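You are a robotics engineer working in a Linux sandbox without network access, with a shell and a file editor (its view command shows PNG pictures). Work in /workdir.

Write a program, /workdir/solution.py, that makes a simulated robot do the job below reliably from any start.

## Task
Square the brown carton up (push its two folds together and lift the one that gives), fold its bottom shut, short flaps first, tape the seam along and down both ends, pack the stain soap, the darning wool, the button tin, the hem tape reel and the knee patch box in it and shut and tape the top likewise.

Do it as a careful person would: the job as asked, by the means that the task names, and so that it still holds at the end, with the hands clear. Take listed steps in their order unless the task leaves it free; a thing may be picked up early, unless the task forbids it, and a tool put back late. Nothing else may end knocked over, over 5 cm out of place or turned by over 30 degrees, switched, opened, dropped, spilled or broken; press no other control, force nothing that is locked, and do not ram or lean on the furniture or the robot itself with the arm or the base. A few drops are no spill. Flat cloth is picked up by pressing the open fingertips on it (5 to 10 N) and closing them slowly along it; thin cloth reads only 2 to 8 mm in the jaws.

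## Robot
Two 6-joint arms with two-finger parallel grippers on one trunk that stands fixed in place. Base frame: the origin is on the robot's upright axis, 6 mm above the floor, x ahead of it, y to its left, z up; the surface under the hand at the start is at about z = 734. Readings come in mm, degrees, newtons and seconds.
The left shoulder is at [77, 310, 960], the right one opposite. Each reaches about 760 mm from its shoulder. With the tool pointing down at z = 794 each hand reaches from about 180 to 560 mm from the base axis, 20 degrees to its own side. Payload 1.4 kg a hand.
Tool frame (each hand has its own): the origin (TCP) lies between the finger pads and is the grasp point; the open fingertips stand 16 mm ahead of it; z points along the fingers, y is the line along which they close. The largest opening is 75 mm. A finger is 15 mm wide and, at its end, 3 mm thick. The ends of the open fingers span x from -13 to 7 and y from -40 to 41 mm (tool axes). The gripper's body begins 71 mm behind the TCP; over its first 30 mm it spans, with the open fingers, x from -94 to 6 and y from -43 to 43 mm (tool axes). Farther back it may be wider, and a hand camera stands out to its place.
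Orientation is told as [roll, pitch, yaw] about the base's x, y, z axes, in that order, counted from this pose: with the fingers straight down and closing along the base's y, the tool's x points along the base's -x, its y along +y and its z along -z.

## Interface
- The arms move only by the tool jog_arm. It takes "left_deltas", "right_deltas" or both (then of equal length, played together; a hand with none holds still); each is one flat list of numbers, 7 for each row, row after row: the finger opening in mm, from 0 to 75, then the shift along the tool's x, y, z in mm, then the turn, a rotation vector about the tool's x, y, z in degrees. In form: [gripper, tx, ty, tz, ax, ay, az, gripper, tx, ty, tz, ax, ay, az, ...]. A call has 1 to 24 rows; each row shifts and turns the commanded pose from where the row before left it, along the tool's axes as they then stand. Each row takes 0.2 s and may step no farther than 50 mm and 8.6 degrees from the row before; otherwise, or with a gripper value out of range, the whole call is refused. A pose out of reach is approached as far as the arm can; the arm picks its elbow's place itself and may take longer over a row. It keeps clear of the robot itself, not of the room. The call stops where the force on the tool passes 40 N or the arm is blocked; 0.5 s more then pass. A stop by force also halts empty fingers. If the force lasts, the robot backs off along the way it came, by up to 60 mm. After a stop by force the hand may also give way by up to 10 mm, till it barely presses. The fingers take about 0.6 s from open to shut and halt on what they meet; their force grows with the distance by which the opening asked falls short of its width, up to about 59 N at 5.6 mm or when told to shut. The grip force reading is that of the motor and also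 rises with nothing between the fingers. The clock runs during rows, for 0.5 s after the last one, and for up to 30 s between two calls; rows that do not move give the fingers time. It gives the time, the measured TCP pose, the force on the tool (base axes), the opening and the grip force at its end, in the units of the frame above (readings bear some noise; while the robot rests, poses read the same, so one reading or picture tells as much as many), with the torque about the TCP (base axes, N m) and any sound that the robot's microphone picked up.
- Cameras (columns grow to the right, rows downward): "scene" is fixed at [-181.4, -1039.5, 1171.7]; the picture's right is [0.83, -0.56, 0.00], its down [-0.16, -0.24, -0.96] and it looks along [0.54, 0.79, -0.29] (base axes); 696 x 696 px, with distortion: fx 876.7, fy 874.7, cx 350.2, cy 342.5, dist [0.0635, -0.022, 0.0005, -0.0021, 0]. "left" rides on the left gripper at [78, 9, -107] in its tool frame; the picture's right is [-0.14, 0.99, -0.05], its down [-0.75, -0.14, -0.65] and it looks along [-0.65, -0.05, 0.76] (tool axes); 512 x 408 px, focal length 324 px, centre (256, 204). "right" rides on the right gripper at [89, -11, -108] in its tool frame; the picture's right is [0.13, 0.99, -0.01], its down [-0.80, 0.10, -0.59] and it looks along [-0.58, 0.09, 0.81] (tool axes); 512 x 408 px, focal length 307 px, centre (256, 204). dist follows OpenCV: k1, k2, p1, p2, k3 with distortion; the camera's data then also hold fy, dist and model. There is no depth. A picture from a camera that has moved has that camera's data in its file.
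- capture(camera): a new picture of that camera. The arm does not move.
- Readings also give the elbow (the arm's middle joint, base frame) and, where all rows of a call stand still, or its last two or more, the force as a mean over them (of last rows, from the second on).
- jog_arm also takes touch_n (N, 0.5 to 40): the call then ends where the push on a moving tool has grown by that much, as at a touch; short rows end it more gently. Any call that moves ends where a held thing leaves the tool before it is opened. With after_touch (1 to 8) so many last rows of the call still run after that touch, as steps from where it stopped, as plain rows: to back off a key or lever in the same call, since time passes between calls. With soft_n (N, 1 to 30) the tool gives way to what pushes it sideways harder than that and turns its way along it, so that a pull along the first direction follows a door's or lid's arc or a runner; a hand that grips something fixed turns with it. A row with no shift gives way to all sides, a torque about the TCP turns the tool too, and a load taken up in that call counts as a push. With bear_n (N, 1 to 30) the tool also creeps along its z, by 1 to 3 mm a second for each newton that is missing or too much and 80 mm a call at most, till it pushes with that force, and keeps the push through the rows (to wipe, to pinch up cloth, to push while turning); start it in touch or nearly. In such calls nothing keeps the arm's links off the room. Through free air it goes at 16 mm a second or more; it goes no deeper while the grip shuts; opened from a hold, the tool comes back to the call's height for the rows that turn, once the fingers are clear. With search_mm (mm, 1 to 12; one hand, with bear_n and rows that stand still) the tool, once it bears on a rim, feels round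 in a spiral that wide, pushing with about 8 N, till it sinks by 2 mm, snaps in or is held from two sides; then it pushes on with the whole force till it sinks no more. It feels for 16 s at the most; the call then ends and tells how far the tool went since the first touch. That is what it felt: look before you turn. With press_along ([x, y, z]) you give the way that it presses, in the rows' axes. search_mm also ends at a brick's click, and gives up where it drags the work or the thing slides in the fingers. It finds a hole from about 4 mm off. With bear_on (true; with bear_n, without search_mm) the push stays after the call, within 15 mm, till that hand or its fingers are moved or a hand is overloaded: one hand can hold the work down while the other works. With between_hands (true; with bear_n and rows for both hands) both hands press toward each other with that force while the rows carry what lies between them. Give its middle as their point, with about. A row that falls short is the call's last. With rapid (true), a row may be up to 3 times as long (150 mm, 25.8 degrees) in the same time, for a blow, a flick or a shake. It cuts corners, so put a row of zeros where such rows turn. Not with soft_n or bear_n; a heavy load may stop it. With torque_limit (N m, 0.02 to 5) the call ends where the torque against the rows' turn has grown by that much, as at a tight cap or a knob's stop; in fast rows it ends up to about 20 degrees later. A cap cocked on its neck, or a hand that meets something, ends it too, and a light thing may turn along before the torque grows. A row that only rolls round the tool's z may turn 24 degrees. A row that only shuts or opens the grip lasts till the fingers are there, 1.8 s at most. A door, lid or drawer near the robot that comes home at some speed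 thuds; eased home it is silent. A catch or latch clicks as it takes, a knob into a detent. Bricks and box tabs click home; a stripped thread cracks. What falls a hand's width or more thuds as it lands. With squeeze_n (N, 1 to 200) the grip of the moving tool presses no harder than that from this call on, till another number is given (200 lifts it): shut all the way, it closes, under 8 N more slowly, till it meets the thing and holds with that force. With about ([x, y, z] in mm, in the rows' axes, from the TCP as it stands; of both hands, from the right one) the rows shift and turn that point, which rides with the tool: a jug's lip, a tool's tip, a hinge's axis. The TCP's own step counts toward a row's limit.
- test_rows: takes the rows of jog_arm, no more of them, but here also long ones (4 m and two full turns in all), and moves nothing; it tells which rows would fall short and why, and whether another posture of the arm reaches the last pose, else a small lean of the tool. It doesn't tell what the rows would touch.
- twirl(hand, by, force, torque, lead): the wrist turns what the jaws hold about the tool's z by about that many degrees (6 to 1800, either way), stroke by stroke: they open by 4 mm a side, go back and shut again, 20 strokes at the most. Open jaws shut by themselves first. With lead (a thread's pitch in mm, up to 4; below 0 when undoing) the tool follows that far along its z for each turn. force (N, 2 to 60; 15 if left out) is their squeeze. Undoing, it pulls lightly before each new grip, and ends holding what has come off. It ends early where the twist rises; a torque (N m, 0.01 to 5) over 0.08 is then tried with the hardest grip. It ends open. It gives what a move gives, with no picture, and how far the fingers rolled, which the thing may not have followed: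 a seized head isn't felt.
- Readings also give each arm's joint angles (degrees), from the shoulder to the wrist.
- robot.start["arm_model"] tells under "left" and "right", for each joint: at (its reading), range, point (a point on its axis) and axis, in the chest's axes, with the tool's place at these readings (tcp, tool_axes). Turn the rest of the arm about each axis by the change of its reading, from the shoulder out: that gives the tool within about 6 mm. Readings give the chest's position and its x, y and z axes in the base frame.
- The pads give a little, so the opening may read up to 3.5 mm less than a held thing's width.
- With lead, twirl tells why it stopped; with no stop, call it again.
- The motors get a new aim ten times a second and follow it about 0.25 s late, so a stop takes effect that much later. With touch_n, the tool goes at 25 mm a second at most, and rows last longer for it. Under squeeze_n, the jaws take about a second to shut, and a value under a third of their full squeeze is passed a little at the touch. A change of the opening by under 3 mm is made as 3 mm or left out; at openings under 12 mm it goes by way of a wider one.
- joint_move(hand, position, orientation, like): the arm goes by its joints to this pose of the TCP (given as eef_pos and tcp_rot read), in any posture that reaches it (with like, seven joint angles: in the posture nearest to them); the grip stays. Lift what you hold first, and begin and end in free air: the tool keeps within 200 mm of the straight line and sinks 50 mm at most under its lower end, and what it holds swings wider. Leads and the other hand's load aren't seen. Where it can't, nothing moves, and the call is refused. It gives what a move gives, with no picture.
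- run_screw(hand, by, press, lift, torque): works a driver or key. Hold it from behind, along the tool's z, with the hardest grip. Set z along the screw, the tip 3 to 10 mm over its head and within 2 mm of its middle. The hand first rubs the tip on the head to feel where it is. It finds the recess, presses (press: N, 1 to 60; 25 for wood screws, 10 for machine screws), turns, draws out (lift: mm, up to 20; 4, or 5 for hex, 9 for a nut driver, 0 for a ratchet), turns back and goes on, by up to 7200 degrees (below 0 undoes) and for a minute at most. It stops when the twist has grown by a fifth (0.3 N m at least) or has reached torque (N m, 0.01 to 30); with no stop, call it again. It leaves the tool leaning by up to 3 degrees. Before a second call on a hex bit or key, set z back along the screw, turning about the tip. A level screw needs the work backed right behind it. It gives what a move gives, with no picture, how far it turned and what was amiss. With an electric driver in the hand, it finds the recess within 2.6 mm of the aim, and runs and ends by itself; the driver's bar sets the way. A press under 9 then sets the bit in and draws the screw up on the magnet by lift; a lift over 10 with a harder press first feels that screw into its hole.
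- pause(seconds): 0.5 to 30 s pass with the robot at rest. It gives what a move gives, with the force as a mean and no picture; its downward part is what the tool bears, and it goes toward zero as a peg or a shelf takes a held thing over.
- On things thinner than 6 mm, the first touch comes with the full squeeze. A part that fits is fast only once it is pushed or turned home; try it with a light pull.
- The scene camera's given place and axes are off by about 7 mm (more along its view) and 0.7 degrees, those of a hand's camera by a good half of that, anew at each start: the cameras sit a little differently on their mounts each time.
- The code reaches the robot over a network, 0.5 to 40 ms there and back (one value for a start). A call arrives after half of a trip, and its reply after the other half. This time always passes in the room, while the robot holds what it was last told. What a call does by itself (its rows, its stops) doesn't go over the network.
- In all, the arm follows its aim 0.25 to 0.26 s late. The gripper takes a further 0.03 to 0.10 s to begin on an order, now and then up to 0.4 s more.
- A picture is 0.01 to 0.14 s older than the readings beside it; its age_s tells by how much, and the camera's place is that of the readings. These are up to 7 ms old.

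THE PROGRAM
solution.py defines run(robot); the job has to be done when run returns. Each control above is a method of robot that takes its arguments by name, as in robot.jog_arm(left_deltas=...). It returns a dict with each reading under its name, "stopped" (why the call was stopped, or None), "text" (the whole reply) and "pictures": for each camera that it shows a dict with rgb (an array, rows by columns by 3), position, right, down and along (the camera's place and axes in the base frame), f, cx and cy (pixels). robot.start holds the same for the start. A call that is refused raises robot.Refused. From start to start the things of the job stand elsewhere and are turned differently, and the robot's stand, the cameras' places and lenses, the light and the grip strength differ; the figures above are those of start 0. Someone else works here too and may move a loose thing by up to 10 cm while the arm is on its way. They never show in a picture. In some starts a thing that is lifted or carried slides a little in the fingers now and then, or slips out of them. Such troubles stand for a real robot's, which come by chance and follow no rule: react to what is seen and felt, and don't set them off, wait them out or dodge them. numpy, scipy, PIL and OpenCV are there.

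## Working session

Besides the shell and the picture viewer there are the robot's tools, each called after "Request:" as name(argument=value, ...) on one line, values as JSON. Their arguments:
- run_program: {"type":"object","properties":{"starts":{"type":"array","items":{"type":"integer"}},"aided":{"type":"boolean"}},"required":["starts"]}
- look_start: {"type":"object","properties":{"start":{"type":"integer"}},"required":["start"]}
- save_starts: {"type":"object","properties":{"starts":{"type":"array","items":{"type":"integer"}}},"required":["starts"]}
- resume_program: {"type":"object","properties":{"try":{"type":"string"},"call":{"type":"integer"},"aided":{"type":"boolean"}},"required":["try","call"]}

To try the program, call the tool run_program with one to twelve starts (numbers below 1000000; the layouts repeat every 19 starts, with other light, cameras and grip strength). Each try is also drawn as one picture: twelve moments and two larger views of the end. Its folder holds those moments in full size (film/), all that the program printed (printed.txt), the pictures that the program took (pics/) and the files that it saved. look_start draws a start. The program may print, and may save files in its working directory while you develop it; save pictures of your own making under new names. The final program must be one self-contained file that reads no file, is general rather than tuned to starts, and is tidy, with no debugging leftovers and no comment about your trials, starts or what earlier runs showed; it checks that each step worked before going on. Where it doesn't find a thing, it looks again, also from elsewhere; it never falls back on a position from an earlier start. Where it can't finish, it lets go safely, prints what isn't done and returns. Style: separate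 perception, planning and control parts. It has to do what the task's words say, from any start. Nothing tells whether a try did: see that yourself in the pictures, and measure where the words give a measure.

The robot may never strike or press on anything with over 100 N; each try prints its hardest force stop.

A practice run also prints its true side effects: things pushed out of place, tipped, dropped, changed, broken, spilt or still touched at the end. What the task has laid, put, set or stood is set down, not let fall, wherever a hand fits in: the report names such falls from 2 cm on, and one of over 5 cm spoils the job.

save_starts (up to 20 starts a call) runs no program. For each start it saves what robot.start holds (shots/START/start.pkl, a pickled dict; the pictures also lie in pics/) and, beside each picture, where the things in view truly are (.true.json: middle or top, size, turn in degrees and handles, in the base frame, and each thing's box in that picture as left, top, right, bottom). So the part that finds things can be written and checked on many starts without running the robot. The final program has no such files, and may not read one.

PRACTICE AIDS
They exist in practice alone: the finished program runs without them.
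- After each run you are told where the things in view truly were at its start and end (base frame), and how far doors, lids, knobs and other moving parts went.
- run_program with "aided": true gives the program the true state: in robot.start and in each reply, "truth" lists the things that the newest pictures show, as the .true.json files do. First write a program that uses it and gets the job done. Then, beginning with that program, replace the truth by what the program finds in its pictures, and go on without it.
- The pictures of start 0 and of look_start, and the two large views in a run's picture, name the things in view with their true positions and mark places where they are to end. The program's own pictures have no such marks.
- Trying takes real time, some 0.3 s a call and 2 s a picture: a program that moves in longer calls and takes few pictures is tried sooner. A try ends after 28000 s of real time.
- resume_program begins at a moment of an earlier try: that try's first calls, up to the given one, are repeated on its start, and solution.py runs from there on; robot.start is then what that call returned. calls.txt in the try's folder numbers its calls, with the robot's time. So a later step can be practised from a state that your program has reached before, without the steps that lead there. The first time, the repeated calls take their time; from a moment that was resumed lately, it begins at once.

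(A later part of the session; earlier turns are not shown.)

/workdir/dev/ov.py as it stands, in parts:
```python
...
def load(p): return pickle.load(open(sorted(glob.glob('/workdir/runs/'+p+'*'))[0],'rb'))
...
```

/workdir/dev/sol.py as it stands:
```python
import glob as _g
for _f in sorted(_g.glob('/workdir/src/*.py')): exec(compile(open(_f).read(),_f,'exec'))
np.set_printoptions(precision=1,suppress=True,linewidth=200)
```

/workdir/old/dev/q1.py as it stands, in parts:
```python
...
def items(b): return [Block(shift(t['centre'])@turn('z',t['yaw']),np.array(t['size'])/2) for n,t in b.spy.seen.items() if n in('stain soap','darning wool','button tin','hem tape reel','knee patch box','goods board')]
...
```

```bash
cd /workdir && cat src/70_control.py src/75_bench.py
```

```text
# ============================================================== control: arms

def told_pose(picture):
    return frame(picture['position'], picture['along'], picture['right'])


class Arm:
    """One soft arm: its calibration, where it is meant to be and what was last commanded."""

    def __init__(self, hand, reading):
        self.hand = hand
        self.zero = np.zeros(6)
        self.opening = 75.0
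        self.push = np.zeros(3)         # force that the tool is to exert at its working point
        self.point = TIP
        self.held = None                # the thing that it carries, in the tool frame
        self.weight = 0.0
        self.pinching = False
        self.note(reading)
        self.restart(self.read_pose)
        self.told_mount = self.mount = inv(self.read_pose) @ told_pose(reading['pictures'][hand])

    def note(self, reading):
        side = 1 if self.hand == 'right' else -1
        q = reading[f'{self.hand}_joint angles']
        self.read = vec(side * q[0], q[1], q[3] - 90, q[4], side * (90 - q[5]), side * q[6])
        roll, pitch, yaw = reading[f'{self.hand}_tcp_rot']
        self.read_pose = (shift(reading[f'{self.hand}_eef_pos']) @ turn('z', yaw) @ turn('y', pitch)
                          @ turn('x', roll) @ turn('y', 180))
        self.gap = reading[f'{self.hand}_opening']
        self.told = dict(position=place(self.read_pose).tolist(), orientation=[roll, pitch, yaw], like=list(q))

    @property
    def lag(self):
        return inverse(self.hand, self.command) - self.read

    @property
    def joints(self):
        return true_joints(self.hand, self.read, self.lag, self.zero)

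    @property
    def pose(self):
        return forward(self.hand, self.joints)

    @property
    def force(self):
        """Force exerted at the working point, from the joints' lag."""
        poses = chain(self.hand, self.read)
        per_newton = levers(poses, apply(poses[6], self.point)) / (STIFFNESS * FRICTION)[:, None]
        return np.linalg.lstsq(per_newton, (self.lag - self.slack) / FRICTION, rcond=None)[0]

    @property
    def emptied(self):
        """Whether the fingers have shut where the held thing was."""
        return self.held is not None and self.gap < self.held.width - 8

    @property
    def tip(self):
        return apply(self.pose, self.point)

    @property
    def miss(self):
        """What the working point lacks of its aim."""
        return apply(self.aim, self.point) - self.tip

    def spring(self, way):
        """The force that moves the working point this way against the arm's softness."""
        lever = levers(chain(self.hand, self.joints), self.tip)
        return np.linalg.solve(lever.T @ (lever * np.radians(1000) / STIFFNESS[:, None]), way)

    def balls(self, opening):
        own = hand_balls(self.hand, opening)
        return own if self.held is None else np.r_[own, self.held.balls()]

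    def correct(self, errors):
        self.zero, self.mount = self.zero + errors[:6], remount(self.mount, errors)
        self.aim = forward(self.hand, inverse(self.hand, self.aim) + errors[:6])

    def row(self, aim, opening, push):
        """The row that brings the tool to aim, leading it by friction, load and the wanted push."""
        q = inverse(self.hand, aim)
        self.slack = np.clip(self.slack + 3 * (q - inverse(self.hand, self.aim)), -FRICTION, FRICTION)
        poses = chain(self.hand, q)
        torque = levers(poses, apply(aim, self.point)) @ push
        if self.held is not None:
            torque += levers(poses, place(aim @ self.held.pose)) @ Z * self.weight
        lead = self.slack + torque / STIFFNESS
        motors = 2 * q - true_joints(self.hand, q, lead, self.zero) + lead
        command = forward(self.hand, np.clip(motors, LOWEST + .5, HIGHEST - .5))
        step = inv(self.command) @ command
        step = between(np.eye(4), step, 1 / max(1, norm(place(step)) / 49, norm(rotvec_of(step)) / 8.4))
        self.aim, self.opening, self.push, self.command = aim, opening, push, self.command @ step
        return [float(x) for x in (opening, *place(step), *rotvec_of(step))]

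    def restart_aim(self):
        """Take the place where the tool is for its aim."""
        self.aim, self.push = self.pose, at_most(self.force, 10)

    def restart(self, command):
        self.command, self.slack, self.push = command, np.zeros(6), np.zeros(3)
        self.aim = self.pose


Move = namedtuple('Move', 'poses opening push', defaults=(None, None, None))


class Motion:
    """Plays tool paths on the robot."""

    def __init__(self, robot):
        self.robot = robot
        self.arms = {hand: Arm(hand, robot.start) for hand in HANDS}
        self.heard = ''
        for hand in HANDS:
            self.restart(hand)

    def restart(self, hand):
        """Rows count from a command that cannot be read, so set it to the pose in which the arm stands."""
        arm = self.arms[hand]
        command = arm.read_pose
        with suppress(self.robot.Refused):
            self.note(self.robot.joint_move(hand=hand, **arm.told))
        arm.restart(command)

    def note(self, reply):
        self.heard += reply['text'].partition('heard')[2]
        for arm in self.arms.values():
            arm.note(reply)

    def wait(self, seconds):
        self.note(self.robot.pause(seconds=seconds))

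    def play(self, moves, pace=10, rows=1, rest=0, **options):
        """Lead each hand through its Move's poses, pace mm a row, in at least so many rows a stretch."""
        tracks = {}
        stretches = max(1 if m.poses is None else len(np.reshape(m.poses, (-1, 4, 4))) for m in moves.values())
        for hand, move in moves.items():
            arm = self.arms[hand]
            now = (arm.aim, arm.opening, arm.push)
            tracks[hand] = [np.concatenate([[old], np.broadcast_to(old if new is None else new, (stretches, *np.shape(old)))])
                            for old, new in zip(now, move)]
        steps = []
        for k in range(stretches):
            changes = [inv(poses[k]) @ poses[k + 1] for poses, _, _ in tracks.values()]
            count = int(np.ceil(max(rows, *(max(norm(place(c)) / pace, norm(rotvec_of(c)) / min(pace / 3, 5.5))
                                            for c in changes))))
            for s in np.arange(1, count + 1) / count:
                steps.append({hand: (between(poses[k], poses[k + 1], s), (1 - s) * gaps[k] + s * gaps[k + 1],
                                     (1 - s) * pushes[k] + s * pushes[k + 1])
                              for hand, (poses, gaps, pushes) in tracks.items()})
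        for hand in moves:
            if joint_room(inverse(hand, np.array([step[hand][0] for step in steps]))).min() < -2:
                raise Trouble(f'the {hand} arm cannot reach')
        steps += steps[-1:] * rest
        for first in range(0, len(steps), 24):
            reply = self.robot.jog_arm(**options, **{
                f'{hand}_deltas': [x for step in steps[first:first + 24] for x in self.arms[hand].row(*step[hand])]
                for hand in moves})
            self.note(reply)
            if reply['stopped'] or 'out of reach' in reply['text']:
                for hand in moves:
                    self.restart(hand)
                raise Trouble(f"a move was cut short ({reply['stopped'] or 'out of reach'})")
            if any(arm.emptied for arm in self.arms.values()):
                raise Trouble('a thing slipped out of the fingers')

    def other_arm(self, hand):
        other = self.arms[OTHER[hand]]
        return arm_balls(other.hand, other.joints, other.balls(other.gap))

    def view(self, hand):
        arm = self.arms[hand]
        picture = self.robot.capture(camera=hand)['pictures'][hand]
        read = inverse(hand, told_pose(picture) @ inv(arm.told_mount))
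        return View(hand, np.uint8(picture['rgb']), picture['f'], vec(picture['cx'], picture['cy']) - .5,
                    true_joints(hand, read, arm.lag, arm.zero), arm.mount, arm.gap, self.other_arm(hand))

    def travel(self, space, goal, opening=None):
        """Go through free air to a tool pose."""
        hand = space.hand
        pace = 20 if self.arms[hand].held else 32
        corners = free_path(space, inverse(hand, self.arms[hand].aim), inverse(hand, goal))
        way = []
        for a, b in zip(corners, corners[1:]):
            fine = forward(hand, np.linspace(a, b, 11))
            changes = inv(fine[:-1]) @ fine[1:]
            count = int(10.5 * max(norm(place(changes)).max(), 6 * norm(rotvec_of(changes)).max()) / pace) + 4
            speed = np.minimum(np.minimum(np.arange(count), np.arange(count)[::-1]) + 1, 4)
            way += [a + s * (b - a) for s in np.cumsum(speed) / speed.sum()]
        self.play({hand: Move(forward(hand, np.array(way)), opening)}, pace=40, rest=1)
# ============================================================== control: getting about and looking

VANTAGES = ({'left': (115, 40, 500), 'right': (-135, 48, 420)}, {'left': (140, 55, 420), 'right': (-175, 55, 420)},
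            {'left': (90, 35, 420), 'right': (-100, 45, 420)})


class Moved(Trouble):
    """A thing is no longer where a move was planned for."""


class Bench(Motion):
    """Moves the arms round what is known of the scene, and looks to keep that knowledge fresh."""

    def __init__(self, robot):
        super().__init__(robot)
        self.left, self.right = self.arms.values()
        self.scene = None
        self.at_work = ()

    def space(self, hand, opening=None):
        arm = self.arms[hand]
        if self.scene is None:
            return replace(unseen_space(hand), other=self.other_arm(hand))
        blocks = self.scene.blocks(arm.held and arm.held.name) + self.scene.carton.blocks()
        return Space(hand, arm.balls(arm.gap if opening is None else opening), self.scene.floor, blocks,
                     self.other_arm(hand))

    def make_room(self, hand, poses, margin):
        """Park the other arm if it is idle and in the way of these poses."""
        other = self.arms[OTHER[hand]]
        space, q = replace(self.space(hand), floor=0, blocks=[]), inverse(hand, poses)
        in_the_way = np.any(space.clearance(q) < np.minimum(replace(space, other=None).clearance(q), margin))
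        if in_the_way and other.hand not in self.at_work and not other.push.any():
            self.park(other.hand)

    def move(self, hand, poses=None, opening=None, push=None, **timing):
        if poses is not None:
            self.make_room(hand, poses, 18)
        self.play({hand: Move(poses, opening, push)}, **timing)

    def go(self, hand, goal, opening=None):
        self.make_room(hand, goal, 25)
        self.travel(self.space(hand, opening), goal, opening)

    def park(self, hand):
        self.travel(self.space(hand), forward(hand, PARKED[hand]))

    def back_off(self):
        """Stop pushing, let go of the carton and draw the hands out of whatever they are in."""
        self.at_work = HANDS
        for hand, arm in self.arms.items():
            arm.point = TIP
            if arm.emptied:
                self.scene.things[arm.held.name] = self.scene.resting(arm.held.moved(arm.pose @ arm.held.pose))
                arm.held, arm.weight = None, 0
            if norm(arm.miss) > 12:
                arm.restart_aim()
            with suppress(Trouble):
                if arm.pinching or arm.push.any():
                    self.move(hand, opening=30 if arm.pinching else None, push=0 * Z, rows=4)
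                arm.pinching = False
                if self.space(hand).clearance(arm.joints) < 10:
                    direction = Z if arm.held else unit(.3 * Z - axis(arm.aim, 'z'))
                    self.move(hand, way_out(self.space(hand), arm.aim, direction, (20, 20, 20))[1:], pace=14)
        self.at_work = ()

    def survey(self):
        """Look at the table from many postures, to calibrate the arms and to find everything."""
        views = []
        for seed in range(3):
            for hand, arm in self.arms.items():
                self.park(OTHER[hand])
                for pose in survey_postures(self.space(hand), arm.mount, arm.joints, 14, seed):
                    self.go(hand, pose, 75)
                    views.append(self.view(hand))
            errors = calibrate(views)
            self.scene = errors and find_scene([view.corrected(errors[view.hand]) for view in views])
            if self.scene:
                for hand, arm in self.arms.items():
                    arm.correct(errors[hand])
                return
        raise Trouble('the things of the job were not found')

    def look(self, hand, target, azimuth, elevation, distance):
        """A picture of the target; a hand that is well placed for it stays where it is."""
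        arm = self.arms[hand]
        space = replace(self.space(hand, 75), other=None)
        pose = plan_look(space, arm.mount, target, azimuth, elevation, distance, arm.aim)
        if pose is not arm.aim:
            self.go(hand, pose, None if arm.held else 75)
        return self.view(hand)

    def watch(self):
        """Come clear of the carton and find it anew with both cameras."""
        guesses = self.scene.doubts or [self.scene.carton]
        target, views = place(guesses[0].pose), []
        self.back_off()
        for vantage in VANTAGES:
            views += [self.look(hand, target, *vantage[hand]) for hand in HANDS]
            found = find_carton(views, self.scene, guesses)
            if found:
                self.scene.carton, self.scene.doubts = found, []
                return
        raise Trouble('the carton was not found')

    def approach(self, expected, **goals):
        """Bring hands to poses and openings beside the carton, and see that it is still there."""
        for hand, (pose, opening) in goals.items():
            self.go(hand, pose, opening)
            self.at_work += (hand,)
        if not still_there([self.view(hand) for hand in HANDS], self.scene, self.scene.carton):
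            raise Moved('the carton has moved')
        self.scene.doubts = [expected, self.scene.carton]

    def pinch(self, hand):
        self.arms[hand].pinching = True
        self.move(hand, opening=0, rows=4, rest=2, squeeze_n=200)
        if not 1 < self.arms[hand].gap < 12:
            raise Trouble('the fingers missed the flap')

    def unpinch(self, hand, opening):
        self.move(hand, opening=opening, rows=2, rest=1)
        self.arms[hand].pinching = False

    def attempt(self, act, *details):
        """Try a move on the carton and look at what came of it."""
        for _ in range(4):
            moved = False
            try:
                act(self, *details)
            except Trouble as trouble:
                print(f'Setback: {trouble}.')
                moved = isinstance(trouble, Moved)
            self.watch()
            if not moved:
                break

    def until(self, done, act, *details, tries=3):
        """Repeat a move till the carton is seen to be as wanted."""
        for _ in range(tries):
            if not done(self.scene.carton):
                self.attempt(act, *details)
        if not done(self.scene.carton):
            raise Trouble(f"could not {act.__name__.replace('_', ' ')}")
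```

```bash
cd /workdir && cat dev/lab.py && cat dev/seg dev/sum dev/use
```

```text
"""dev harness: truth-backed finders, logs, dumps, marks for resuming, dry runs"""
import glob,sys,os,pickle,json,time,traceback,copy
import sol
from sol import *
def I(v): return '['+' '.join('%d'%x for x in np.round(np.ravel(v)))+']'
WALLS=('right','back','left','front')
TRUE={GUN:'red tape gun',TRAY:'goods board'}
def true_carton(T,seen,flipped=False):
    g=lambda n:seen.get(n,{}).get('now',0)
    th=[T[n]['now'] if n!='back wall' else 180-T[n]['now'] for n in('right wall','left wall','back wall') if n in T] or [g('right wall')]
    c=Carton(np.eye(4),float(np.mean(th)),tuple(g(w+' bottom flap') for w in WALLS),tuple(g(w+' top flap') for w in WALLS));A=[];B=[]
    for k,w in enumerate(WALLS):
        n='brown carton' if k==3 else w+' wall'
        if n in T: A.append(place(c.wall(k)));B.append(T[n]['centre'])
        for lo,e in enumerate((' bottom flap',' top flap')):
            if w+e in T: A+=[place(c.flap(k,None,lo)),place(c.flap_block(k,None,lo).pose)];B+=[T[w+e]['pivot'],T[w+e]['centre']]
    if len(A)<4: return None if T is seen else true_carton(seen,seen,flipped)
    A,B=np.array(A),np.array(B);R=spin(Rotation.align_vectors(B-B.mean(0),A-A.mean(0))[0].as_rotvec(degrees=True));c=replace(c,pose=shift(B.mean(0))@R@shift(-A.mean(0)))
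    return c.other_end() if flipped else c
def half_turned(c):
    r=lambda a:(a[2],a[3],a[0],a[1]);return Carton(c.pose@turn('z',180),c.corner,r(c.upper),r(c.lower))
def like(c,g):
    if c is None: return None
    return max((c,half_turned(c),c.other_end(),half_turned(c.other_end())),key=lambda o:np.trace((inv(g.pose)@o.pose)[:3,:3])-np.abs(np.r_[o.lower]-g.lower).sum()/60)
def true_thing(T,name,guess=None):
    t=T.get(TRUE.get(name,name))
    if t is None: return None
    yaw=t['yaw']+(90 if t['size'][1]>t['size'][0]+5 else 0)
    if guess is None or t['tilt']<2: 
        if guess is not None and name!=GUN: yaw=heading(guess.pose)+wrap(yaw-heading(guess.pose),180)*(not SHAPES[name][0].drum)
        return Thing(name,shift(t['centre'])@turn('z',yaw))
    G=guess.pose
    if name!=GUN: return Thing(name,shift(t['centre']-place(G))@G)
    from scipy.optimize import least_squares
    def res(x):
        P=G@shift(x[:3])@spin(x[3:]);return np.r_[place(P)-t['centre'],apply(P,HANDLE)-t['handles'][0],wrap(heading(P)-t['yaw'])*norm(P[:2,0]),acos(P[2,2])-t['tilt'],x[3:]*.02]
    x=least_squares(res,np.zeros(6)).x;return Thing(name,G@shift(x[:3])@spin(x[3:]))
def cs(c): return 'none' if c is None else 'C%s y%.0f t%.0f sq%.0f u%s'%(I(place(c.pose)),heading(c.pose),acos(c.pose[2,2]),c.corner,I(c.upper))+(' l'+I(c.lower) if np.abs(wrap(np.r_[c.lower],90)).max()>3 else '')
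def ts(t): return 'none' if t is None else '%s y%.0f'%(I(place(t.pose)),heading(t.pose))
class Spy:
    def __init__(s,robot,P): s.rb=robot;s.start=robot.start;s.r=dict(robot.start);s.n=0;s.Refused=getattr(robot,'Refused',KeyError);s.seen={};s.T={};s.P=P;s.up(s.r)
    def up(s,r):
        if 'truth' in r: s.T={t['name'].replace('brown carton ',''):t for t in r['truth']};s.seen.update(s.T)
    def __getattr__(s,name):
        def f(**k):
            r=getattr(s.rb,name)(**k);s.n+=1;s.r.update(r);s.up(r)
            ex=[l for l in r['text'].split('\n') if l and not l.startswith(('time','left_','right_','chest','left joints allow','right joints allow','taken'))]
            if ex: s.P('  #',s.n,ex)
            return r
        return f
class Stop(BaseException): pass
FINDERS=('find_scene','find_carton','find_thing','find_held','still_there')
def run(robot,real=(),resume=None,until=None,calls=10**6,snap=True,first=None):
    dry=isinstance(robot,Dry);f=robot.out if dry else open('log.txt','w');t0=time.time()
    def P(*a): print(*a,file=f,flush=True)
    spy=Spy(robot,P);aided='truth' in robot.start;state=dict(step=0);real=FINDERS if real=='all' else real
    def say(*a):
        P('!!',*a)
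        if not dry: print(spy.n,*a)
    sol.print=say
    if not dry and robot.start.get('time',9)>1:
        S=robot.start
        def far(p):
            A=pickle.load(open(p,'rb'))['bench']['arms'];return sum(norm(place(A[h].read_pose)-S[h+'_eef_pos']) if h+'_eef_pos' in S else norm(place(A[h].read_pose@A[h].told_mount)-S['pictures'][h]['position']) if h in S['pictures'] else 0 for h in HANDS)
        resume=min(glob.glob('/workdir/runs/%s*/s_*.pkl'%(resume or '')),key=far);P('resumed',resume,far(resume))
        st=pickle.load(open(resume,'rb'));bench=Bench.__new__(Bench);bench.__dict__.update(st['bench'],robot=spy,at_work=());spy.n=st['n'];spy.seen={**st['seen'],**spy.seen};state=st['state']
    else: bench=Bench(spy)
    def tc(g=None):
        g=g or (bench.scene and bench.scene.carton)
        if dry and g: return g
        c=true_carton(spy.T,spy.seen) if aided and not dry else None
        return like(c,g) if g else c
    def t_scene(views):
        if dry: return robot.scene
        things={n:true_thing(spy.seen,n) for n in SHAPES}
        return Scene(float(spy.seen['brown carton']['foot_top_z'][0]),true_carton(spy.seen,spy.seen),things) if all(things.values()) else None
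    def t_thing(views,scene,g,*a): return g if dry else true_thing(spy.seen,g.name,g)
    def t_still(views,scene,body,*a):
        t=tc() if isinstance(body,Carton) else t_thing(views,scene,body);return norm(place(t.pose)-place(body.pose))<6
    truth=dict(find_scene=t_scene,find_carton=lambda v,s,g:tc(g[0]),find_thing=t_thing,find_held=lambda v,g:t_thing(v,0,g),still_there=t_still)
    def finder(name):
        own=ORIG.get(name)
        def g(*a):
            t=truth[name](*a) if aided else None;c0=time.process_time()
            for v in a[0]: v.__dict__.pop('edges',0)
            if not dry: pickle.dump((a,t),open('d_%04d_%s.pkl'%(spy.n,name),'wb'))
            r=own(*a) if name in real else t
            sh=lambda x:cs(x) if isinstance(x,Carton) else ts(x) if isinstance(x,Thing) else '%.1f %s %s'%(x.floor,cs(x.carton),[ts(q) for q in x.things.values()]) if isinstance(x,Scene) else x
            P(spy.n,'==',name,sh(r),*(['(%.1fs)'%(time.process_time()-c0)] if name in real else []),*(['\n      true',sh(t)] if name in real and aided else []),*(['was',ts(a[1])] if name=='find_held' else []));return r
        return g
    for name in FINDERS: setattr(sol,name,finder(name))
    def cal(views):
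        if dry: return {h:np.zeros(12) for h in HANDS}
        pickle.dump(views,open('d_%04d_calibrate.pkl'%spy.n,'wb'));e=ORIG['calibrate'](views);P('cal',e);return e
    sol.calibrate=cal
    def take_(b,thing,pick):
        if dry: robot.width[pick.hand]=thing.width
        return ORIG['take'](b,thing,pick)
    sol.take=take_
    def mark(tag):
        P('MARK',spy.n,tag,'sim %.0f real %.0f'%(spy.r.get('time',0),time.time()-t0))
        if not dry: pickle.dump(dict(bench={k:v for k,v in bench.__dict__.items() if k!='robot' and not callable(v)},n=spy.n,seen=spy.seen,state=state),open('s_%04d.pkl'%spy.n,'wb'))
        else: pickle.dump(bench.scene,open('/workdir/view/dry/%s_%d.pkl'%(robot.k,spy.n),'wb'))
        if spy.n>calls or until and (until==tag or until=='%d%s'%(state['step'],tag)): raise Stop
    def play(moves,**k):
        fr=sys._getframe(1)
        while fr.f_code.co_name in('move','push','hold','travel'): fr=fr.f_back
        try: Motion.play(bench,moves,**k)
        finally:
            o=[spy.n,'%s:%d'%(fr.f_code.co_name[:8],fr.f_lineno)]
            if aided and not dry and bench.scene:
                c=cs(tc((bench.scene.doubts+[None])[0]))
                if c!=state.get('c'): o.append(c)
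                state['c']=c
            for h in moves:
                a=bench.arms[h];o+=[h[0].upper()+I(a.tip)]+(['q'+I(inverse(h,a.aim))] if dry else ['m'+I(a.miss),'F'+I(a.force),'g%.0f'%a.gap])
                if a.held and aided and not dry:
                    g=a.held.moved(a.pose@a.held.pose);t=true_thing(spy.T,g.name,g)
                    if t: o.append('held'+I(place(t.pose)-place(g.pose)))
            P(*o)
    bench.play=play
    def attempt(act,*d): mark(act.__name__);return Bench.attempt(bench,act,*d)
    bench.attempt=attempt
    def pack_(b,name): mark(name);return ORIG['pack'](b,name)
    sol.pack=pack_
    def stepper(k,fn):
        def g(b): state['step']=k;mark('step');fn(b)
        return g
    sol.STEPS=[(w,stepper(k,fn)) for k,(w,fn) in enumerate(ORIG['STEPS'])][state['step']:];sol.Bench=lambda r:bench
    try:
        if first: exec(first,dict(vars(sol),b=bench,bench=bench,Stop=Stop,P=P,spy=spy,mark=mark))
        sol.run(spy)
    except Stop: P('stopped')
    except Exception: P(traceback.format_exc());print(traceback.format_exc()[-600:])
    sol.Bench=Bench;P('END',spy.n,'sim %.0f real %.0f cpu %.0f'%(spy.r.get('time',0),time.time()-t0,time.process_time()))
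ORIG=dict(vars(sol))
def why(space,tools):
    """which limit binds at each pose"""
    for T in np.reshape(tools,(-1,4,4)):
        q=inverse(space.hand,T);c,r=arm_balls(space.hand,q,space.carried);B=BODY+space.blocks;D=np.array([(block_distance(c,[b])-r).reshape(-1,len(r)).min(0) for b in B]);i,j=np.unravel_index(D.argmin(),D.shape)
        print(space.hand[0],I(place(T)),'q',I(q),'room %.0f floor %.0f block %.0f (#%d %s ball %s) all %.0f'%(joint_room(q),(c[:,2]-r).min()-space.floor,D.min(),i,B[i].paint,I(space.carried[j]) if j<len(space.carried) else j-len(space.carried),space.clearance(q)))
def verbose():
    def settle(score,spread,start,what,at_least=-6,**k):
        x,best=best_of(score,spread,np.array(start,float),**k);print(what,x,'%.1f'%best);e=Space.ease
        def ease(s,t,enough=15): why(s,t);return e(s,t,enough)
        Space.ease=ease;score(x[None]);Space.ease=e;return x
    sol.settle=settle
class Dry:
    def __init__(s,k,out):
        s.out=out;s.k=k;s.start=pickle.load(open(f'/workdir/shots/{k}/start.pkl','rb'));T={}
        for c in['scene','left','right']:
            for t in json.load(open(f'/workdir/shots/{k}/pics/000_{c}.true.json'))['things']: T.setdefault(t['name'].replace('brown carton ',''),t)
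        fs=[g for g in glob.glob('/workdir/runs/*/d_*_find_scene.pkl') if int(g.split('start')[1].split('/')[0])%19==k];fs=[t for t in(pickle.load(open(g,'rb'))[1] for g in fs[:3]) if t]
        if fs: s.scene=Scene(fs[0].floor,fs[0].carton,fs[0].things)
        else:
            c=true_carton(T,T);z=round(c.left_fold[2,3]);th={n:true_thing(T,n) for n in SHAPES};p=np.mean([T[n]['centre'] for n in GOODS if n in T],0);g=apply(c.left_fold,(530,0,29));print('missing',[n for n in th if not th[n]],file=out)
            th[GUN]=th[GUN] or Thing(GUN,shift(np.clip(g[0]-40,400,510),*g[1:])@turn('z',-15));th[TRAY]=th[TRAY] or Thing(TRAY,shift(*p[:2],z+3))
            s.scene=Scene(z,c,{n:t or Thing(n,shift(p+(0,120,0))) for n,t in th.items()})
        s.start['truth']=list(T.values());s.a={h:Arm(h,s.start) for h in HANDS};s.c={h:s.a[h].command for h in HANDS};s.r=dict(s.start);s.width=dict(left=3,right=3)
    def reply(s,**k):
        r=s.r;r.update(text='taken heard snap',stopped=None,pictures={});r['time']+=.5+.2*max(len(k.get(h+'_deltas',[])) for h in HANDS)/7
        for h in HANDS:
            for d in np.reshape(k.get(h+'_deltas',[]),(-1,7)):
                assert 0<=d[0]<=75 and np.isfinite(d).all(),d
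                s.c[h]=T=s.c[h]@shift(d[1:4])@spin(d[4:]);a=inverse(h,T);g=1 if h=='right' else -1
                if d[0]>r[h+'_opening']+1 and r[h+'_opening']==s.width[h]: s.width[h]=3
                r[h+'_opening']=max(d[0],s.width[h])
                r[h+'_eef_pos']=list(place(T));r[h+'_tcp_rot']=list(Rotation.from_matrix((T@turn('y',180))[:3,:3]).as_euler('xyz',degrees=True));r[h+'_joint angles']=[g*a[0],a[1],0,a[2]+90,a[3],90-g*a[4],g*a[5]]
            C=s.c[h]@s.a[h].told_mount;r['pictures'][h]=dict(s.start['pictures'][h],position=place(C),along=axis(C,'z'),right=axis(C,'x'))
        return r
    jog_arm=pause=capture=joint_move=reply
if __name__=='__main__':
    os.makedirs('/workdir/view/dry',exist_ok=True);row=Arm.row;sol.FRICTION=sol.FRICTION*1e-3
    def free(s,aim,opening,push): s.weight=0;return row(s,aim,opening,0*push)
    Arm.row=free
    for k in sys.argv[1:]:
        t=time.time();fn='/workdir/view/dry/%s.txt'%k;run(Dry(int(k),open(fn,'w')));L=open(fn).read().split('\n');bad=[l[3:] for l in L if l.startswith('!!')]
        print(k,L[-2],'%.0fs'%(time.time()-t),[b[-70:] for b in dict.fromkeys(bad)],flush=True)
#!/bin/bash
# dev/seg run start from to
awk -v a=$3 -v b=$4 '{n=($1=="MARK"||$1=="#")?$2:($1+0>0?$1:n)} n>=a && n<=b' /workdir/runs/$1_start$2/log.txt | cut -c1-${5:-170}
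#!/usr/bin/env python3
# dev/sum RUN [start] [from]: story of runs; finder results with (error vs truth)
import sys,glob,re
import numpy as np
N=lambda s:np.array([float(x) for x in re.findall(r'-?\d+',s)])
for d in sorted(glob.glob('/workdir/runs/%s_start%s'%(sys.argv[1],(sys.argv[2:]+['*'])[0]))):
    print('==',d.split('/')[-1]);L=open(d+'/log.txt').read().split('\n');off=None;o='';fr=int((sys.argv[3:]+[0])[0]);on=not fr
    for i,l in enumerate(L):
        w=l.split();tr=L[i+1].strip()[5:] if i+1<len(L) and L[i+1].startswith('      true') else ''
        if l.startswith('MARK'):
            if not on and int(w[1])>=fr: on=True;o=''
            if w[2]!='step': o+='\n%s %s'%(w[1],w[2].split('_')[0]+('L' if 'long' in l else ''))
        elif l.startswith(('!!','END','Trace','  #')) or 'Error' in l:
            if 'heard: rip' not in l: o+=' {%s}'%l.strip().replace('!! ','').replace('Setback: ','')[-60:]
        elif '== find_carton' in l:
            s=l.split('find_carton ')[1].split(' (')[0];o+=' > '+re.sub(r' t(0|1) ',' ',s)
            if tr and s=='none': o+=' TRUE '+tr
            elif tr:
                e=N(s)[:10]-N(tr)[:10];e[3]=(e[3]+180)%360-180
                if off is None: off=e[:3].copy();o+=' off%s'%off.astype(int)
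                e[:3]-=off
                if np.abs(e).max()>6: o+=' ERR%s'%e.astype(int)
        elif '== still_there' in l and (w[3]!='True'): o+=' moved?'
        elif re.search('== find_(thing|held|scene)',l) and ('None' in l or 'none' in l): o+=' %s:None'%w[2][5:]
    print(re.sub(' +',' ',o.strip()))
#!/bin/bash
# dev/use "until='3step', real='all'"   (resume state is found by the hands' places)
printf "import sys; sys.path.insert(0,'/workdir/dev')\nimport lab\ndef run(robot): lab.run(robot,%s)\n" "$1" > /workdir/solution.py
```

```bash
cd /workdir && dev/sum 060 19 && dev/seg 060 19 200 250 200
```

```text
== 060_start19
63 open > C[517 -193 764] y-72 t89 sq21 u[1 0 0 0] off[-3 12 -4]
98 open > C[507 -177 811] y-86 t89 sq86 u[0 -1 0 0]
126 stand > C[424 -190 861] y-85 sq86 u[3 2 3 0]
140 fold > C[420 -197 861] y-82 sq88 u[77 1 2 1]
165 fold > C[415 -202 861] y-85 sq88 u[76 0 84 1]
190 crease > C[417 -199 860] y-87 sq88 u[76 -1 99 1]
201 crease > C[416 -206 861] y-86 sq88 u[93 -1 90 0]
214 slide > C[460 -191 860] y175 sq87 u[91 -1 91 -1]
226 foldL > C[448 -248 861] y169 sq88 u[90 41 92 8]
253 slide > C[414 -211 861] y96 sq91 u[89 40 92 6]
267 crease > C[417 -205 861] y96 sq87 u[90 37 92 7]
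277 crease > C[426 -197 861] y97 sq87 u[94 33 93 6]
290 slide > C[449 -185 861] y-4 sq92 u[90 35 89 5]
302 foldL > C[447 -175 860] y-1 sq88 u[90 48 89 6]
331 slide > C[429 -200 859] y-85 sq87 u[87 43 88 7]
345 crease > C[445 -188 858] y-80 sq89 u[83 72 91 10] ERR[-2 -4 -2 0 1 2 -7 22 -3 5]
359 crease > C[469 -198 859] y-86 sq88 u[89 50 91 3]
372 slide > C[455 -189 860] y-5 sq87 u[91 46 91 2]
386 foldL > C[453 -88 861] y-13 sq87 u[90 52 90 7] {old the top shut, tape the top (the long flaps do not fold).} {END 414 sim 901 real 1002 cpu 71}
200 go:43 R[280 -306 1053] m[2 3 0] F[-3 2 4] g73
201 == find_carton C[417 -199 860] y-87 t0 sq88 u[76 -1 99 1] (1.5s) 
      true C[419 -207 864] y-87 t0 sq87 u[78 0 99 0]
MARK 201 crease_a_short_flap sim 417 real 480
203 go:43 R[421 -293 935] m[1 1 2] F[0 0 1] g73
205 == still_there True (0.1s) 
      true False
206 crease_a:145 C[419 -209 864] y-88 t0 sq87 u[136 0 92 0] R[417 -295 855] m[5 -3 5] F[0 -1 -3] g61
207 crease_a:147 C[418 -212 864] y-87 t0 sq87 u[142 0 92 0] R[417 -295 853] m[5 -3 7] F[0 -1 -2] g44
209 crease_a:149 C[418 -209 864] y-87 t0 sq87 u[140 0 92 0] R[416 -297 851] m[6 -1 9] F[0 0 -1] g60
210 crease_a:151 C[419 -214 864] y-86 t0 sq87 u[94 0 92 0] R[423 -290 930] m[-1 0 4] F[0 0 0] g72
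213 go:43 R[281 -311 1047] m[0 2 -1] F[-4 2 5] g72
214 == find_carton C[416 -206 861] y-86 t0 sq88 u[93 -1 90 0] (1.5s) 
      true C[419 -214 864] y-86 t0 sq87 u[94 0 92 0]
MARK 214 slide_the_carton sim 448 real 512
215 go:43 R[330 -207 991] m[1 3 5] F[0 0 1] g40
217 == still_there True (0.2s) 
      true False
218 slide_th:106 C[419 -214 864] y94 t0 sq87 u[92 0 94 0] R[332 -206 958] m[2 2 3] F[0 0 0] g40
219 pinch:117 C[419 -215 867] y94 t2 sq87 u[92 -5 93 0] R[336 -205 958] m[-2 1 4] F[0 0 1] g2
221 slide_th:108 C[461 -199 870] y175 t3 sq87 u[93 0 92 -2] R[474 -106 957] m[2 -1 5] F[-1 0 3] g2
222 unpinch:122 C[463 -200 864] y175 t0 sq87 u[93 0 92 -2] R[475 -108 958] m[1 1 4] F[-1 0 1] g40
223 slide_th:110 R[478 -104 996] m[-2 1 1] F[-2 0 2] g40
225 go:43 C[463 -201 864] y175 t0 sq87 u[93 0 92 -2] R[314 -291 1052] m[1 2 -1] F[0 0 1] g74
226 == find_carton C[460 -191 860] y175 t1 sq87 u[91 -1 91 -1] (1.5s) 
      true C[463 -201 864] y175 t0 sq87 u[93 0 92 -2]
MARK 226 fold_the_long_flaps sim 472 real 543
228 go:43 R[449 -298 968] m[1 2 2] F[1 1 0] g0
229 go:43 L[471 -85 971] m[3 0 -1] F[-1 2 2] g0
231 == still_there True (0.2s) 
      true False
232 fold_the:165 C[463 -199 865] y175 t1 sq87 u[93 0 92 -2] R[452 -273 965] m[0 3 6] F[1 1 -1] g0 L[472 -108 973] m[0 -2 -3] F[0 -1 -1] g0
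233 fold_the:173 C[462 -196 864] y173 t0 sq87 u[93 4 92 3] L[471 -114 970] m[1 -1 0] F[0 -2 -1] g0 R[452 -267 969] m[0 1 2] F[1 3 0] g0
234 fold_the:173 C[462 -196 864] y173 t0 sq87 u[93 8 92 6] L[469 -117 970] m[2 -2 0] F[0 -4 -1] g0 R[453 -263 971] m[0 1 0] F[1 4 -1] g0
235 fold_the:173 C[462 -196 864] y173 t0 sq87 u[93 11 92 9] L[470 -120 967] m[1 -3 3] F[0 -5 -2] g0 R[453 -258 970] m[0 1 0] F[1 6 -2] g0
236 fold_the:173 C[462 -196 864] y173 t0 sq87 u[92 14 92 11] L[474 -124 967] m[-3 -4 2] F[0 -7 -3] g0 R[454 -254 971] m[-1 1 -2] F[1 6 -3] g0
237 fold_the:173 C[462 -197 864] y173 t0 sq87 u[92 22 92 16] L[473 -128 963] m[-3 -6 4] F[-1 -7 -3] g0 R[453 -246 967] m[1 -1 1] F[1 6 -3] g0
238 fold_the:173 C[462 -205 864] y170 t0 sq87 u[90 35 92 18] L[470 -138 960] m[-1 -3 4] F[-1 -8 -3] g0 R[453 -239 961] m[2 -1 3] F[1 7 -4] g0
239 fold_the:173 C[461 -211 864] y169 t0 sq87 u[90 43 92 18] L[472 -142 953] m[-4 -7 7] F[-1 -8 -4] g0 R[453 -235 955] m[2 2 5] F[2 7 -4] g0
240 fold_the:173 C[461 -212 864] y169 t0 sq87 u[90 50 92 20] l[0 3 0 0] L[474 -144 947] m[-6 -11 7] F[-1 -9 -5] g0 R[454 -231 950] m[2 5 5] F[3 8 -4] g0
241 fold_the:173 C[450 -255 864] y168 t0 sq87 u[90 62 92 10] L[453 -173 932] m[14 11 15] F[-3 -1 3] g0 R[455 -213 946] m[1 -6 2] F[1 2 -1] g0
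242 fold_the:173 C[449 -258 864] y168 t0 sq87 u[90 66 92 9] l[0 3 0 -1] L[452 -174 930] m[15 7 8] F[-1 0 2] g0 R[455 -212 940] m[1 -2 -1] F[1 2 -3] g0
243 fold_the:173 C[449 -259 864] y168 t0 sq87 u[90 73 92 7] l[0 3 0 -1] L[454 -173 917] m[12 1 12] F[0 0 1] g0 R[456 -209 933] m[0 -1 -4] F[1 1 -4] g0
244 fold_the:173 C[449 -259 864] y168 t0 sq87 u[90 74 92 7] l[0 3 0 0] L[461 -172 905] m[5 -2 10] F[0 2 2] g0 R[458 -209 931] m[-2 2 -16] F[3 1 -6] g0
245 fold_the:176 C[450 -259 864] y168 t0 sq87 u[90 39 92 7] R[456 -245 977] m[-2 -1 -6] F[0 0 -2] g0 L[469 -136 956] m[1 1 15] F[-1 1 2] g0
246 back_off:60 L[466 -135 953] m[3 -1 3] F[0 0 1] g0
247 back_off:64 L[468 -116 1000] m[1 1 15] F[-1 1 2] g0
248 back_off:64 R[447 -277 1018] m[-2 1 4] F[0 0 0] g0
249 go:43 C[450 -258 864] y168 t0 sq87 u[90 39 92 7] L[311 44 1073] m[2 -6 5] F[-1 0 3] g75
```

```bash
cd /workdir && cat src/20_things.py | sed -n 1,182p
```

```text
# ============================================================== model: things

LENGTH, WIDTH, HEIGHT, FLAP, BOARD = 220, 150, 101.4, 75, 3.5
SHORT, LONG = (0, 2), (1, 3)
CARTON, GUN, TRAY = 'carton', 'tape gun', 'tray'


@dataclass(frozen=True)
class Carton:
    """Frame at the middle of the walls, x along the long ones, z toward the end being worked on.

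    Walls 0 to 3 face +x, +y, -x, -y. A flap's angle is 0 in line with its wall and 90 when shut.
    """
    pose: np.ndarray
    corner: float = 90.0
    upper: tuple = (0, 0, 0, 0)
    lower: tuple = (0, 0, 0, 0)
    name = CARTON

    def wall(self, k):
        """Frame in the middle of a wall: y outward, z as the carton's."""
        side = WIDTH / 2 * vec(cos(self.corner), sin(self.corner), 0)
        own = shift(side) if k % 2 else shift(LENGTH / 2, 0, 0) @ turn('z', self.corner - 180)
        return self.pose @ turn('z', 180 * (k // 2)) @ own @ shift(0, BOARD / 2, 0)

    def flap(self, k, angle=None, lower=False):
        """Frame on the middle of a flap's crease: y out of its outer face, z toward its free edge."""
        if angle is None:
            angle = (self.lower if lower else self.upper)[k]
        rise = HEIGHT / 2 - (0 if k % 2 else 4)
        return self.wall(k) @ turn('y', 180 * lower) @ shift(0, 0, rise) @ turn('x', angle)

    def wall_block(self, k):
        half = vec(LENGTH, BOARD, HEIGHT) / 2 if k % 2 else vec(WIDTH, BOARD, HEIGHT - 8) / 2
        return Block(self.wall(k), half, 'card')

    def flap_block(self, k, angle=None, lower=False):
        return Block(self.flap(k, angle, lower) @ shift(0, 0, FLAP / 2),
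                     vec((LENGTH if k % 2 else WIDTH) / 2 - 3, BOARD / 2, FLAP / 2), 'card')

    def blocks(self, without=()):
        return ([self.wall_block(k) for k in range(4)]
                + [self.flap_block(k, lower=True) for k in range(4)]
                + [self.flap_block(k) for k in range(4) if k not in without])

    def folded(self, flaps, angle):
        return replace(self, upper=tuple(angle if k in flaps else a for k, a in enumerate(self.upper)))

    @property
    def shut(self):
        """Only tape keeps the long flaps this far down."""
        return min(self.upper[k] for k in LONG) > 78

    def moved(self, pose):
        return replace(self, pose=pose)

    def other_end(self):
        """The same carton, told from its other end."""
        def mirrored(angles):
            return angles[2], angles[1], angles[0], angles[3]
        return Carton(self.pose @ turn('y', 180), 180 - self.corner, mirrored(self.lower), mirrored(self.upper))

    @property
    def left_fold(self):
        """While it lies on its side: frame under the left fold, x to the right fold, z up."""
        along, up = LENGTH / 2 + WIDTH / 2 * cos(self.corner), BOARD + WIDTH / 2 * sin(self.corner)
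        return self.pose @ turn('x', -90) @ shift(-along, 0, -up)

    def lying(self, left_fold, corner):
        carton = replace(self, pose=np.eye(4), corner=corner)
        return carton.moved(left_fold @ inv(carton.left_fold))

    @property
    def lid(self):
        """Frame on the middle of the shut long flaps, x along the seam toward the robot."""
        return self.pose @ shift(0, 0, (HEIGHT + BOARD) / 2) @ turn('z', 180 * (self.pose[..., 0, 0] > 0))


# The tape gun lies on its side: x runs from the handle to the roller, z up.
HANDLE, ROLL, ROLLER = vec(-93.5, -17.2, 0), vec(38.5, 7.5, 0), vec(141.5, -50.5, 0)
ROLLER_RADIUS = 12
GOODS = ('stain soap', 'darning wool', 'button tin', 'hem tape reel', 'knee patch box')
SHAPES = {
    GUN: [Block(shift(HANDLE), vec(60, 9.5, 16), 'red'), Block(shift(ROLL), vec(54, 54, 23), 'tape', True),
          Block(shift(ROLL), vec(37, 37, 24), 'red', True), Block(shift(ROLLER), vec(12, 12, 26), None, True),
          Block(shift(118, -32, 0), vec(20, 14, 29))],
    TRAY: [Block(np.eye(4), vec(145, 95, 3), 'wood')],
    'stain soap': [Block(np.eye(4), vec(75, 45, 28) / 2, 'yellow')],
    'darning wool': [Block(np.eye(4), vec(80, 50, 40) / 2, 'purple')],
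    'button tin': [Block(np.eye(4), vec(54, 54, 27) / 2, 'teal', True)],
    'hem tape reel': [Block(np.eye(4), vec(50, 50, 28) / 2, 'white', True)],
    'knee patch box': [Block(np.eye(4), vec(70, 45, 22) / 2, 'green')],
}


@dataclass(frozen=True)
class Thing:
    """A rigid thing; the goods are gripped across their y."""
    name: str
    pose: np.ndarray

    @property
    def half(self):
        return np.max([block.half for block in SHAPES[self.name]], 0)

    @property
    def handle(self):
        return place(SHAPES[self.name][0].pose)

    @property
    def round(self):
        return SHAPES[self.name][0].drum

    @property
    def width(self):
        return 2 * SHAPES[self.name][0].half[1]

    @property
    def weight(self):
        return 4.4 if self.name == GUN else .5

    @property
    def squeeze(self):
        return 200 if self.name == GUN else 10

    def moved(self, pose):
        return replace(self, pose=pose)

    def blocks(self):
        return [block._replace(pose=self.pose @ block.pose) for block in SHAPES[self.name]]

    def balls(self):
        """Balls that roughly fill the thing."""
        balls = []
        for pose, half, _, drum in self.blocks():
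            radius = min(half.min(), 14)
            ring = np.arange(0, 360, 60)
            spots = np.r_[vec(cos(ring), sin(ring), 1), vec(sin(ring), cos(ring), -1)] if drum else CORNERS
            centres = apply(pose, np.unique((spots * (half - radius) / 2).round() * 2, axis=0))
            balls += [(*centre, radius) for centre in centres]
        return np.array(balls)


class Scene:
    """Where everything is believed to be, and where the work is done."""

    def __init__(self, floor, carton, things, palette=None):
        self.floor, self.carton, self.things, self.palette = floor, carton, things, palette
        self.doubts = []        # other ways in which the carton may stand, till it is seen again
        far = max(570, corners_of(carton.blocks())[:, 0].max()) + 70
        self.backdrop = Block(shift(far, 0, floor) @ turn('y', 25) @ shift(200, 0, 0), vec(200, 900, 330))
        tray_side = corners_of(things[TRAY].blocks())[:, 1].min()
        line = min(tray_side - 110, -170)
        self.sideways = 425, min(tray_side - 150, -195), -85
        self.upturned = 445, line, -13

    def blocks(self, without=None):
        """All but the carton."""
        bodies = [thing for name, thing in self.things.items() if name != without] + self.doubts
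        return [self.backdrop] + [block for body in bodies for block in body.blocks()]

    def screens(self, without=CARTON):
        """The solid parts that may hide something from a camera."""
        return [block for body in (self.carton, *self.things.values()) for block in body.blocks()
                if block.paint and body.name not in (without, TRAY)]

    def standing(self, carton, x, y, yaw):
        """The carton upright on the table at that place."""
        carton = carton.moved(shift(x, y, 0) @ turn('z', yaw))
        return carton.moved(shift(0, 0, self.floor - corners_of(carton.blocks())[:, 2].min()) @ carton.pose)

    def resting(self, thing):
        """The thing level on the table, or on the tray or the carton's bottom if it is over them."""
        def within(body, half):
            return (np.abs(apply(inv(level(body.pose)), place(thing.pose)))[:2] < half[:2]).all()

        tray = self.things[TRAY]
        rise = 2 * max(tray.half[2] * within(tray, tray.half), BOARD * within(self.carton, vec(LENGTH, WIDTH) / 2))
        return thing.moved(level(thing.pose, self.floor + rise + thing.half[2]))

    def holds(self, thing):
        return (np.abs(apply(inv(self.carton.pose), place(thing.pose))) < vec(LENGTH, WIDTH, HEIGHT) / 2).all()
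```

```bash
cd /workdir && dev/py - <<'E'
import json
T={}
for c in ['scene','left','right']:
    for t in json.load(open(f'shots/7/pics/000_{c}.true.json'))['things']: T.setdefault(t['name'],t)
for n,t in T.items():
    if 'carton' in n and 'leaflet' not in n and 'top flap' not in n: print({k:v for k,v in t.items() if k not in('box',)})
E
dev/seg 060 19 305 322 170; dev/seg 060 19 390 406 170
```

```text
{'name': 'brown carton', 'centre': [497.0, -123.0, 749.0], 'size': [220.0, 101.0, 4.0], 'yaw': -88.0, 'tilt': 0, 'foot_top_z': [748.0, 751.0]}
{'name': 'brown carton inside', 'top': [452.0, -125.0, 826.0], 'size': [208.0, 138.0], 'yaw': -88.0}
{'name': 'brown carton left bottom flap', 'centre': [411.0, -91.0, 756.0], 'handles': [[382.0, -116.0, 757.0]], 'moves': 'turns', 'axis': [0.03, -1.0, 0.03], 'pivot': [449.0, -90.0, 756.0], 'now': 0.0, 'shut_open': [90.0, 0.0]}
{'name': 'brown carton front bottom flap', 'centre': [408.0, -126.0, 749.0], 'handles': [[377.0, -91.0, 749.0]], 'moves': 'turns', 'axis': [-0.03, 1.0, 0.0], 'pivot': [446.0, -125.0, 749.0], 'now': 0.0, 'shut_open': [90.0, 0.0]}
{'name': 'brown carton left wall', 'centre': [495.0, -88.0, 756.0], 'moves': 'turns', 'axis': [-1.0, -0.03, 0.0], 'pivot': [498.0, -163.0, 757.0], 'now': 2.0, 'shut_open': [90.0, 0.0]}
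{'name': 'brown carton back bottom flap', 'centre': [413.0, -276.0, 759.0], 'handles': [[384.0, -312.0, 759.0]], 'moves': 'turns', 'axis': [0.03, -1.0, 0.0], 'pivot': [451.0, -275.0, 759.0], 'now': 0.0, 'shut_open': [90.0, 0.0]}
{'name': 'brown carton right bottom flap', 'centre': [418.0, -311.0, 752.0], 'handles': [[387.0, -288.0, 751.0]], 'moves': 'turns', 'axis': [-0.03, 1.0, -0.03], 'pivot': [456.0, -310.0, 752.0], 'now': -0.0, 'shut_open': [90.0, 0.0]}
{'name': 'brown carton back wall', 'centre': [502.0, -273.0, 759.0], 'moves': 'turns', 'axis': [-1.0, -0.03, 0.0], 'pivot': [505.0, -383.0, 757.0], 'now': 178.0, 'shut_open': [90.0, 0.0]}
{'name': 'brown carton right wall', 'centre': [503.0, -308.0, 752.0], 'moves': 'turns', 'axis': [-1.0, -0.03, 0.0], 'pivot': [500.0, -233.0, 751.0], 'now': 2.0, 'shut_open': [90.0, 0.0]}
306 go:43 L[453 -122 980] m[0 2 -3] F[0 1 1] g0
308 == still_there True (0.2s) 
      true False
309 fold_the:165 C[450 -190 864] y-3 t0 sq88 u[90 34 91 6] R[451 -261 964] m[-1 2 8] F[0 1 0] g0 L[451 -138 966] m[0 -3 -4] F[0 -1 -1] g0
310 fold_the:173 C[449 -187 866] y-2 t1 sq87 u[90 40 91 7] L[452 -143 963] m[-1 0 -2] F[0 -1 -1] g0 R[451 -253 968] m[0 -1 3] F[0 1 1] g0
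311 fold_the:173 C[451 -184 865] y-2 t1 sq87 u[90 45 91 8] L[453 -146 960] m[-2 1 0] F[0 -2 -2] g0 R[450 -249 971] m[1 -2 -1] F[0 2 0] g0
312 fold_the:173 C[451 -182 867] y-2 t2 sq87 u[90 49 91 10] L[453 -147 957] m[-2 0 1] F[-1 -2 -2] g0 R[450 -245 969] m[1 -2 0] F[0 2 0] g0
313 fold_the:173 C[451 -182 867] y-2 t2 sq87 u[90 53 91 11] L[453 -149 954] m[-2 0 2] F[-1 -3 -3] g0 R[450 -243 968] m[0 0 1] F[0 3 -1] g0
314 fold_the:173 C[451 -179 868] y-2 t3 sq87 u[90 58 91 13] L[452 -149 949] m[-2 -2 4] F[-1 -3 -3] g0 R[451 -237 965] m[0 0 1] F[0 3 -2] g0
315 fold_the:173 C[451 -176 868] y-2 t3 sq87 u[90 66 91 15] L[452 -152 942] m[-1 -3 8] F[-1 -4 -3] g0 R[452 -232 962] m[0 1 1] F[0 4 -3] g0
316 fold_the:173 C[451 -167 871] y-2 t7 sq87 u[90 69 91 12] l[0 4 0 1] L[448 -157 943] m[2 -1 3] F[-1 -3 -2] g0 R[450 -225 955] m[2 0 4] F[0 3 -3] g0
317 fold_the:173 C[451 -162 872] y-2 t8 sq87 u[90 73 91 11] l[0 5 0 1] L[446 -160 938] m[3 -1 4] F[-1 -3 -3] g0 R[450 -222 947] m[2 3 7] F[0 4 -2] g0
318 fold_the:173 C[452 -157 874] y-2 t10 sq87 u[90 80 91 10] l[0 6 0 1] L[447 -160 929] m[3 -4 7] F[0 -4 -3] g0 R[454 -218 942] m[-1 5 5] F[0 4 -2] g0
319 fold_the:173 C[452 -151 875] y-2 t12 sq87 u[90 89 91 8] l[0 7 0 1] L[447 -161 918] m[2 -5 13] F[0 -3 -3] g0 R[453 -214 934] m[0 5 4] F[1 4 -2] g0
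320 fold_the:173 C[452 -145 873] y-2 t12 sq87 u[90 90 91 7] l[0 12 0 1] L[447 -165 914] m[2 -2 10] F[0 -2 -2] g0 R[454 -209 926] m[-2 4 3] F[0 3 -2] g0
321 fold_the:173 C[453 -143 872] y-2 t12 sq88 u[90 89 91 7] l[0 13 0 1] L[447 -165 914] m[1 -3 2] F[0 -2 -1] g0 R[457 -206 924] m[-5 4 -8] F[0 4 -4] g0
322 fold_the:176 C[452 -142 880] y-2 t17 sq87 u[90 52 91 7] l[0 3 0 1] R[452 -239 968] m[-1 -2 4] F[-1 -1 1] g0 L[451 -132 961] m[1 3 12] F[0 1 1] g0
391 == still_there True (0.2s) 
      true False
392 fold_the:165 C[458 -196 866] y-7 t1 sq87 u[92 44 93 4] R[447 -266 962] m[-1 1 9] F[0 0 1] g0 L[463 -151 954] m[0 -3 0] F[1 -1 -1] g0
393 fold_the:173 C[457 -192 865] y-8 t1 sq87 u[92 47 93 6] L[466 -155 955] m[-2 -1 -3] F[1 -2 -2] g0 R[448 -260 969] m[-2 -1 2] F[-1 1 1] g0
394 fold_the:173 C[456 -186 864] y-10 t0 sq87 u[92 54 93 6] L[466 -159 953] m[-3 3 -2] F[0 -1 -2] g0 R[445 -253 971] m[2 -4 0] F[-1 1 1] g0
395 fold_the:173 C[456 -185 865] y-11 t0 sq87 u[92 58 93 8] L[466 -161 950] m[-3 2 0] F[-1 -1 -2] g0 R[446 -250 970] m[1 -3 0] F[0 1 0] g0
396 fold_the:173 C[457 -183 865] y-11 t1 sq87 u[92 61 93 8] L[466 -160 948] m[-3 1 0] F[-1 -2 -3] g0 R[447 -248 968] m[1 -1 1] F[0 2 -1] g0
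397 fold_the:173 C[457 -179 867] y-11 t2 sq87 u[92 69 93 9] L[465 -160 942] m[-2 -1 4] F[-2 -2 -3] g0 R[446 -241 964] m[2 -2 2] F[0 2 -1] g0
398 fold_the:173 C[453 -173 866] y-14 t2 sq87 u[92 75 93 10] L[461 -161 936] m[1 -2 7] F[-2 -1 -2] g0 R[448 -236 962] m[1 0 1] F[1 3 -2] g0
399 fold_the:173 C[454 -168 867] y-14 t3 sq87 u[92 84 93 10] L[460 -160 928] m[3 -6 12] F[-2 -2 -2] g0 R[448 -232 954] m[1 2 5] F[0 3 -2] g0
400 fold_the:173 C[455 -164 869] y-14 t4 sq87 u[92 86 93 10] l[0 4 0 0] L[458 -161 927] m[4 -6 8] F[-1 -2 -2] g0 R[449 -228 948] m[1 4 6] F[1 3 -2] g0
401 fold_the:173 C[458 -152 874] y-14 t9 sq87 u[92 70 93 6] l[0 4 0 0] L[449 -171 923] m[13 2 8] F[-1 0 1] g0 R[448 -216 940] m[2 -1 7] F[0 0 0] g0
402 fold_the:173 C[458 -151 874] y-14 t10 sq87 u[92 75 93 6] l[0 4 0 0] L[449 -172 918] m[13 1 8] F[0 0 -1] g0 R[450 -216 933] m[0 4 5] F[-1 0 0] g0
403 fold_the:173 C[460 -148 875] y-14 t10 sq87 u[92 75 93 6] l[0 4 0 0] L[452 -174 915] m[9 2 6] F[1 1 0] g0 R[450 -214 925] m[0 6 3] F[0 0 0] g0
404 fold_the:173 C[473 -126 864] y-15 t0 sq87 u[92 66 93 5] l[0 4 0 0] L[462 -170 910] m[-1 -3 6] F[1 2 1] g0 R[450 -210 911] m[0 4 5] F[0 0 0] g0
405 fold_the:176 C[473 -125 864] y-14 t0 sq87 u[92 50 93 5] R[450 -243 968] m[-2 -1 4] F[-1 -1 1] g0 L[466 -136 956] m[0 2 15] F[-1 2 3] g0
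406 back_off:60 L[463 -135 953] m[3 -1 2] F[0 0 0] g0
```

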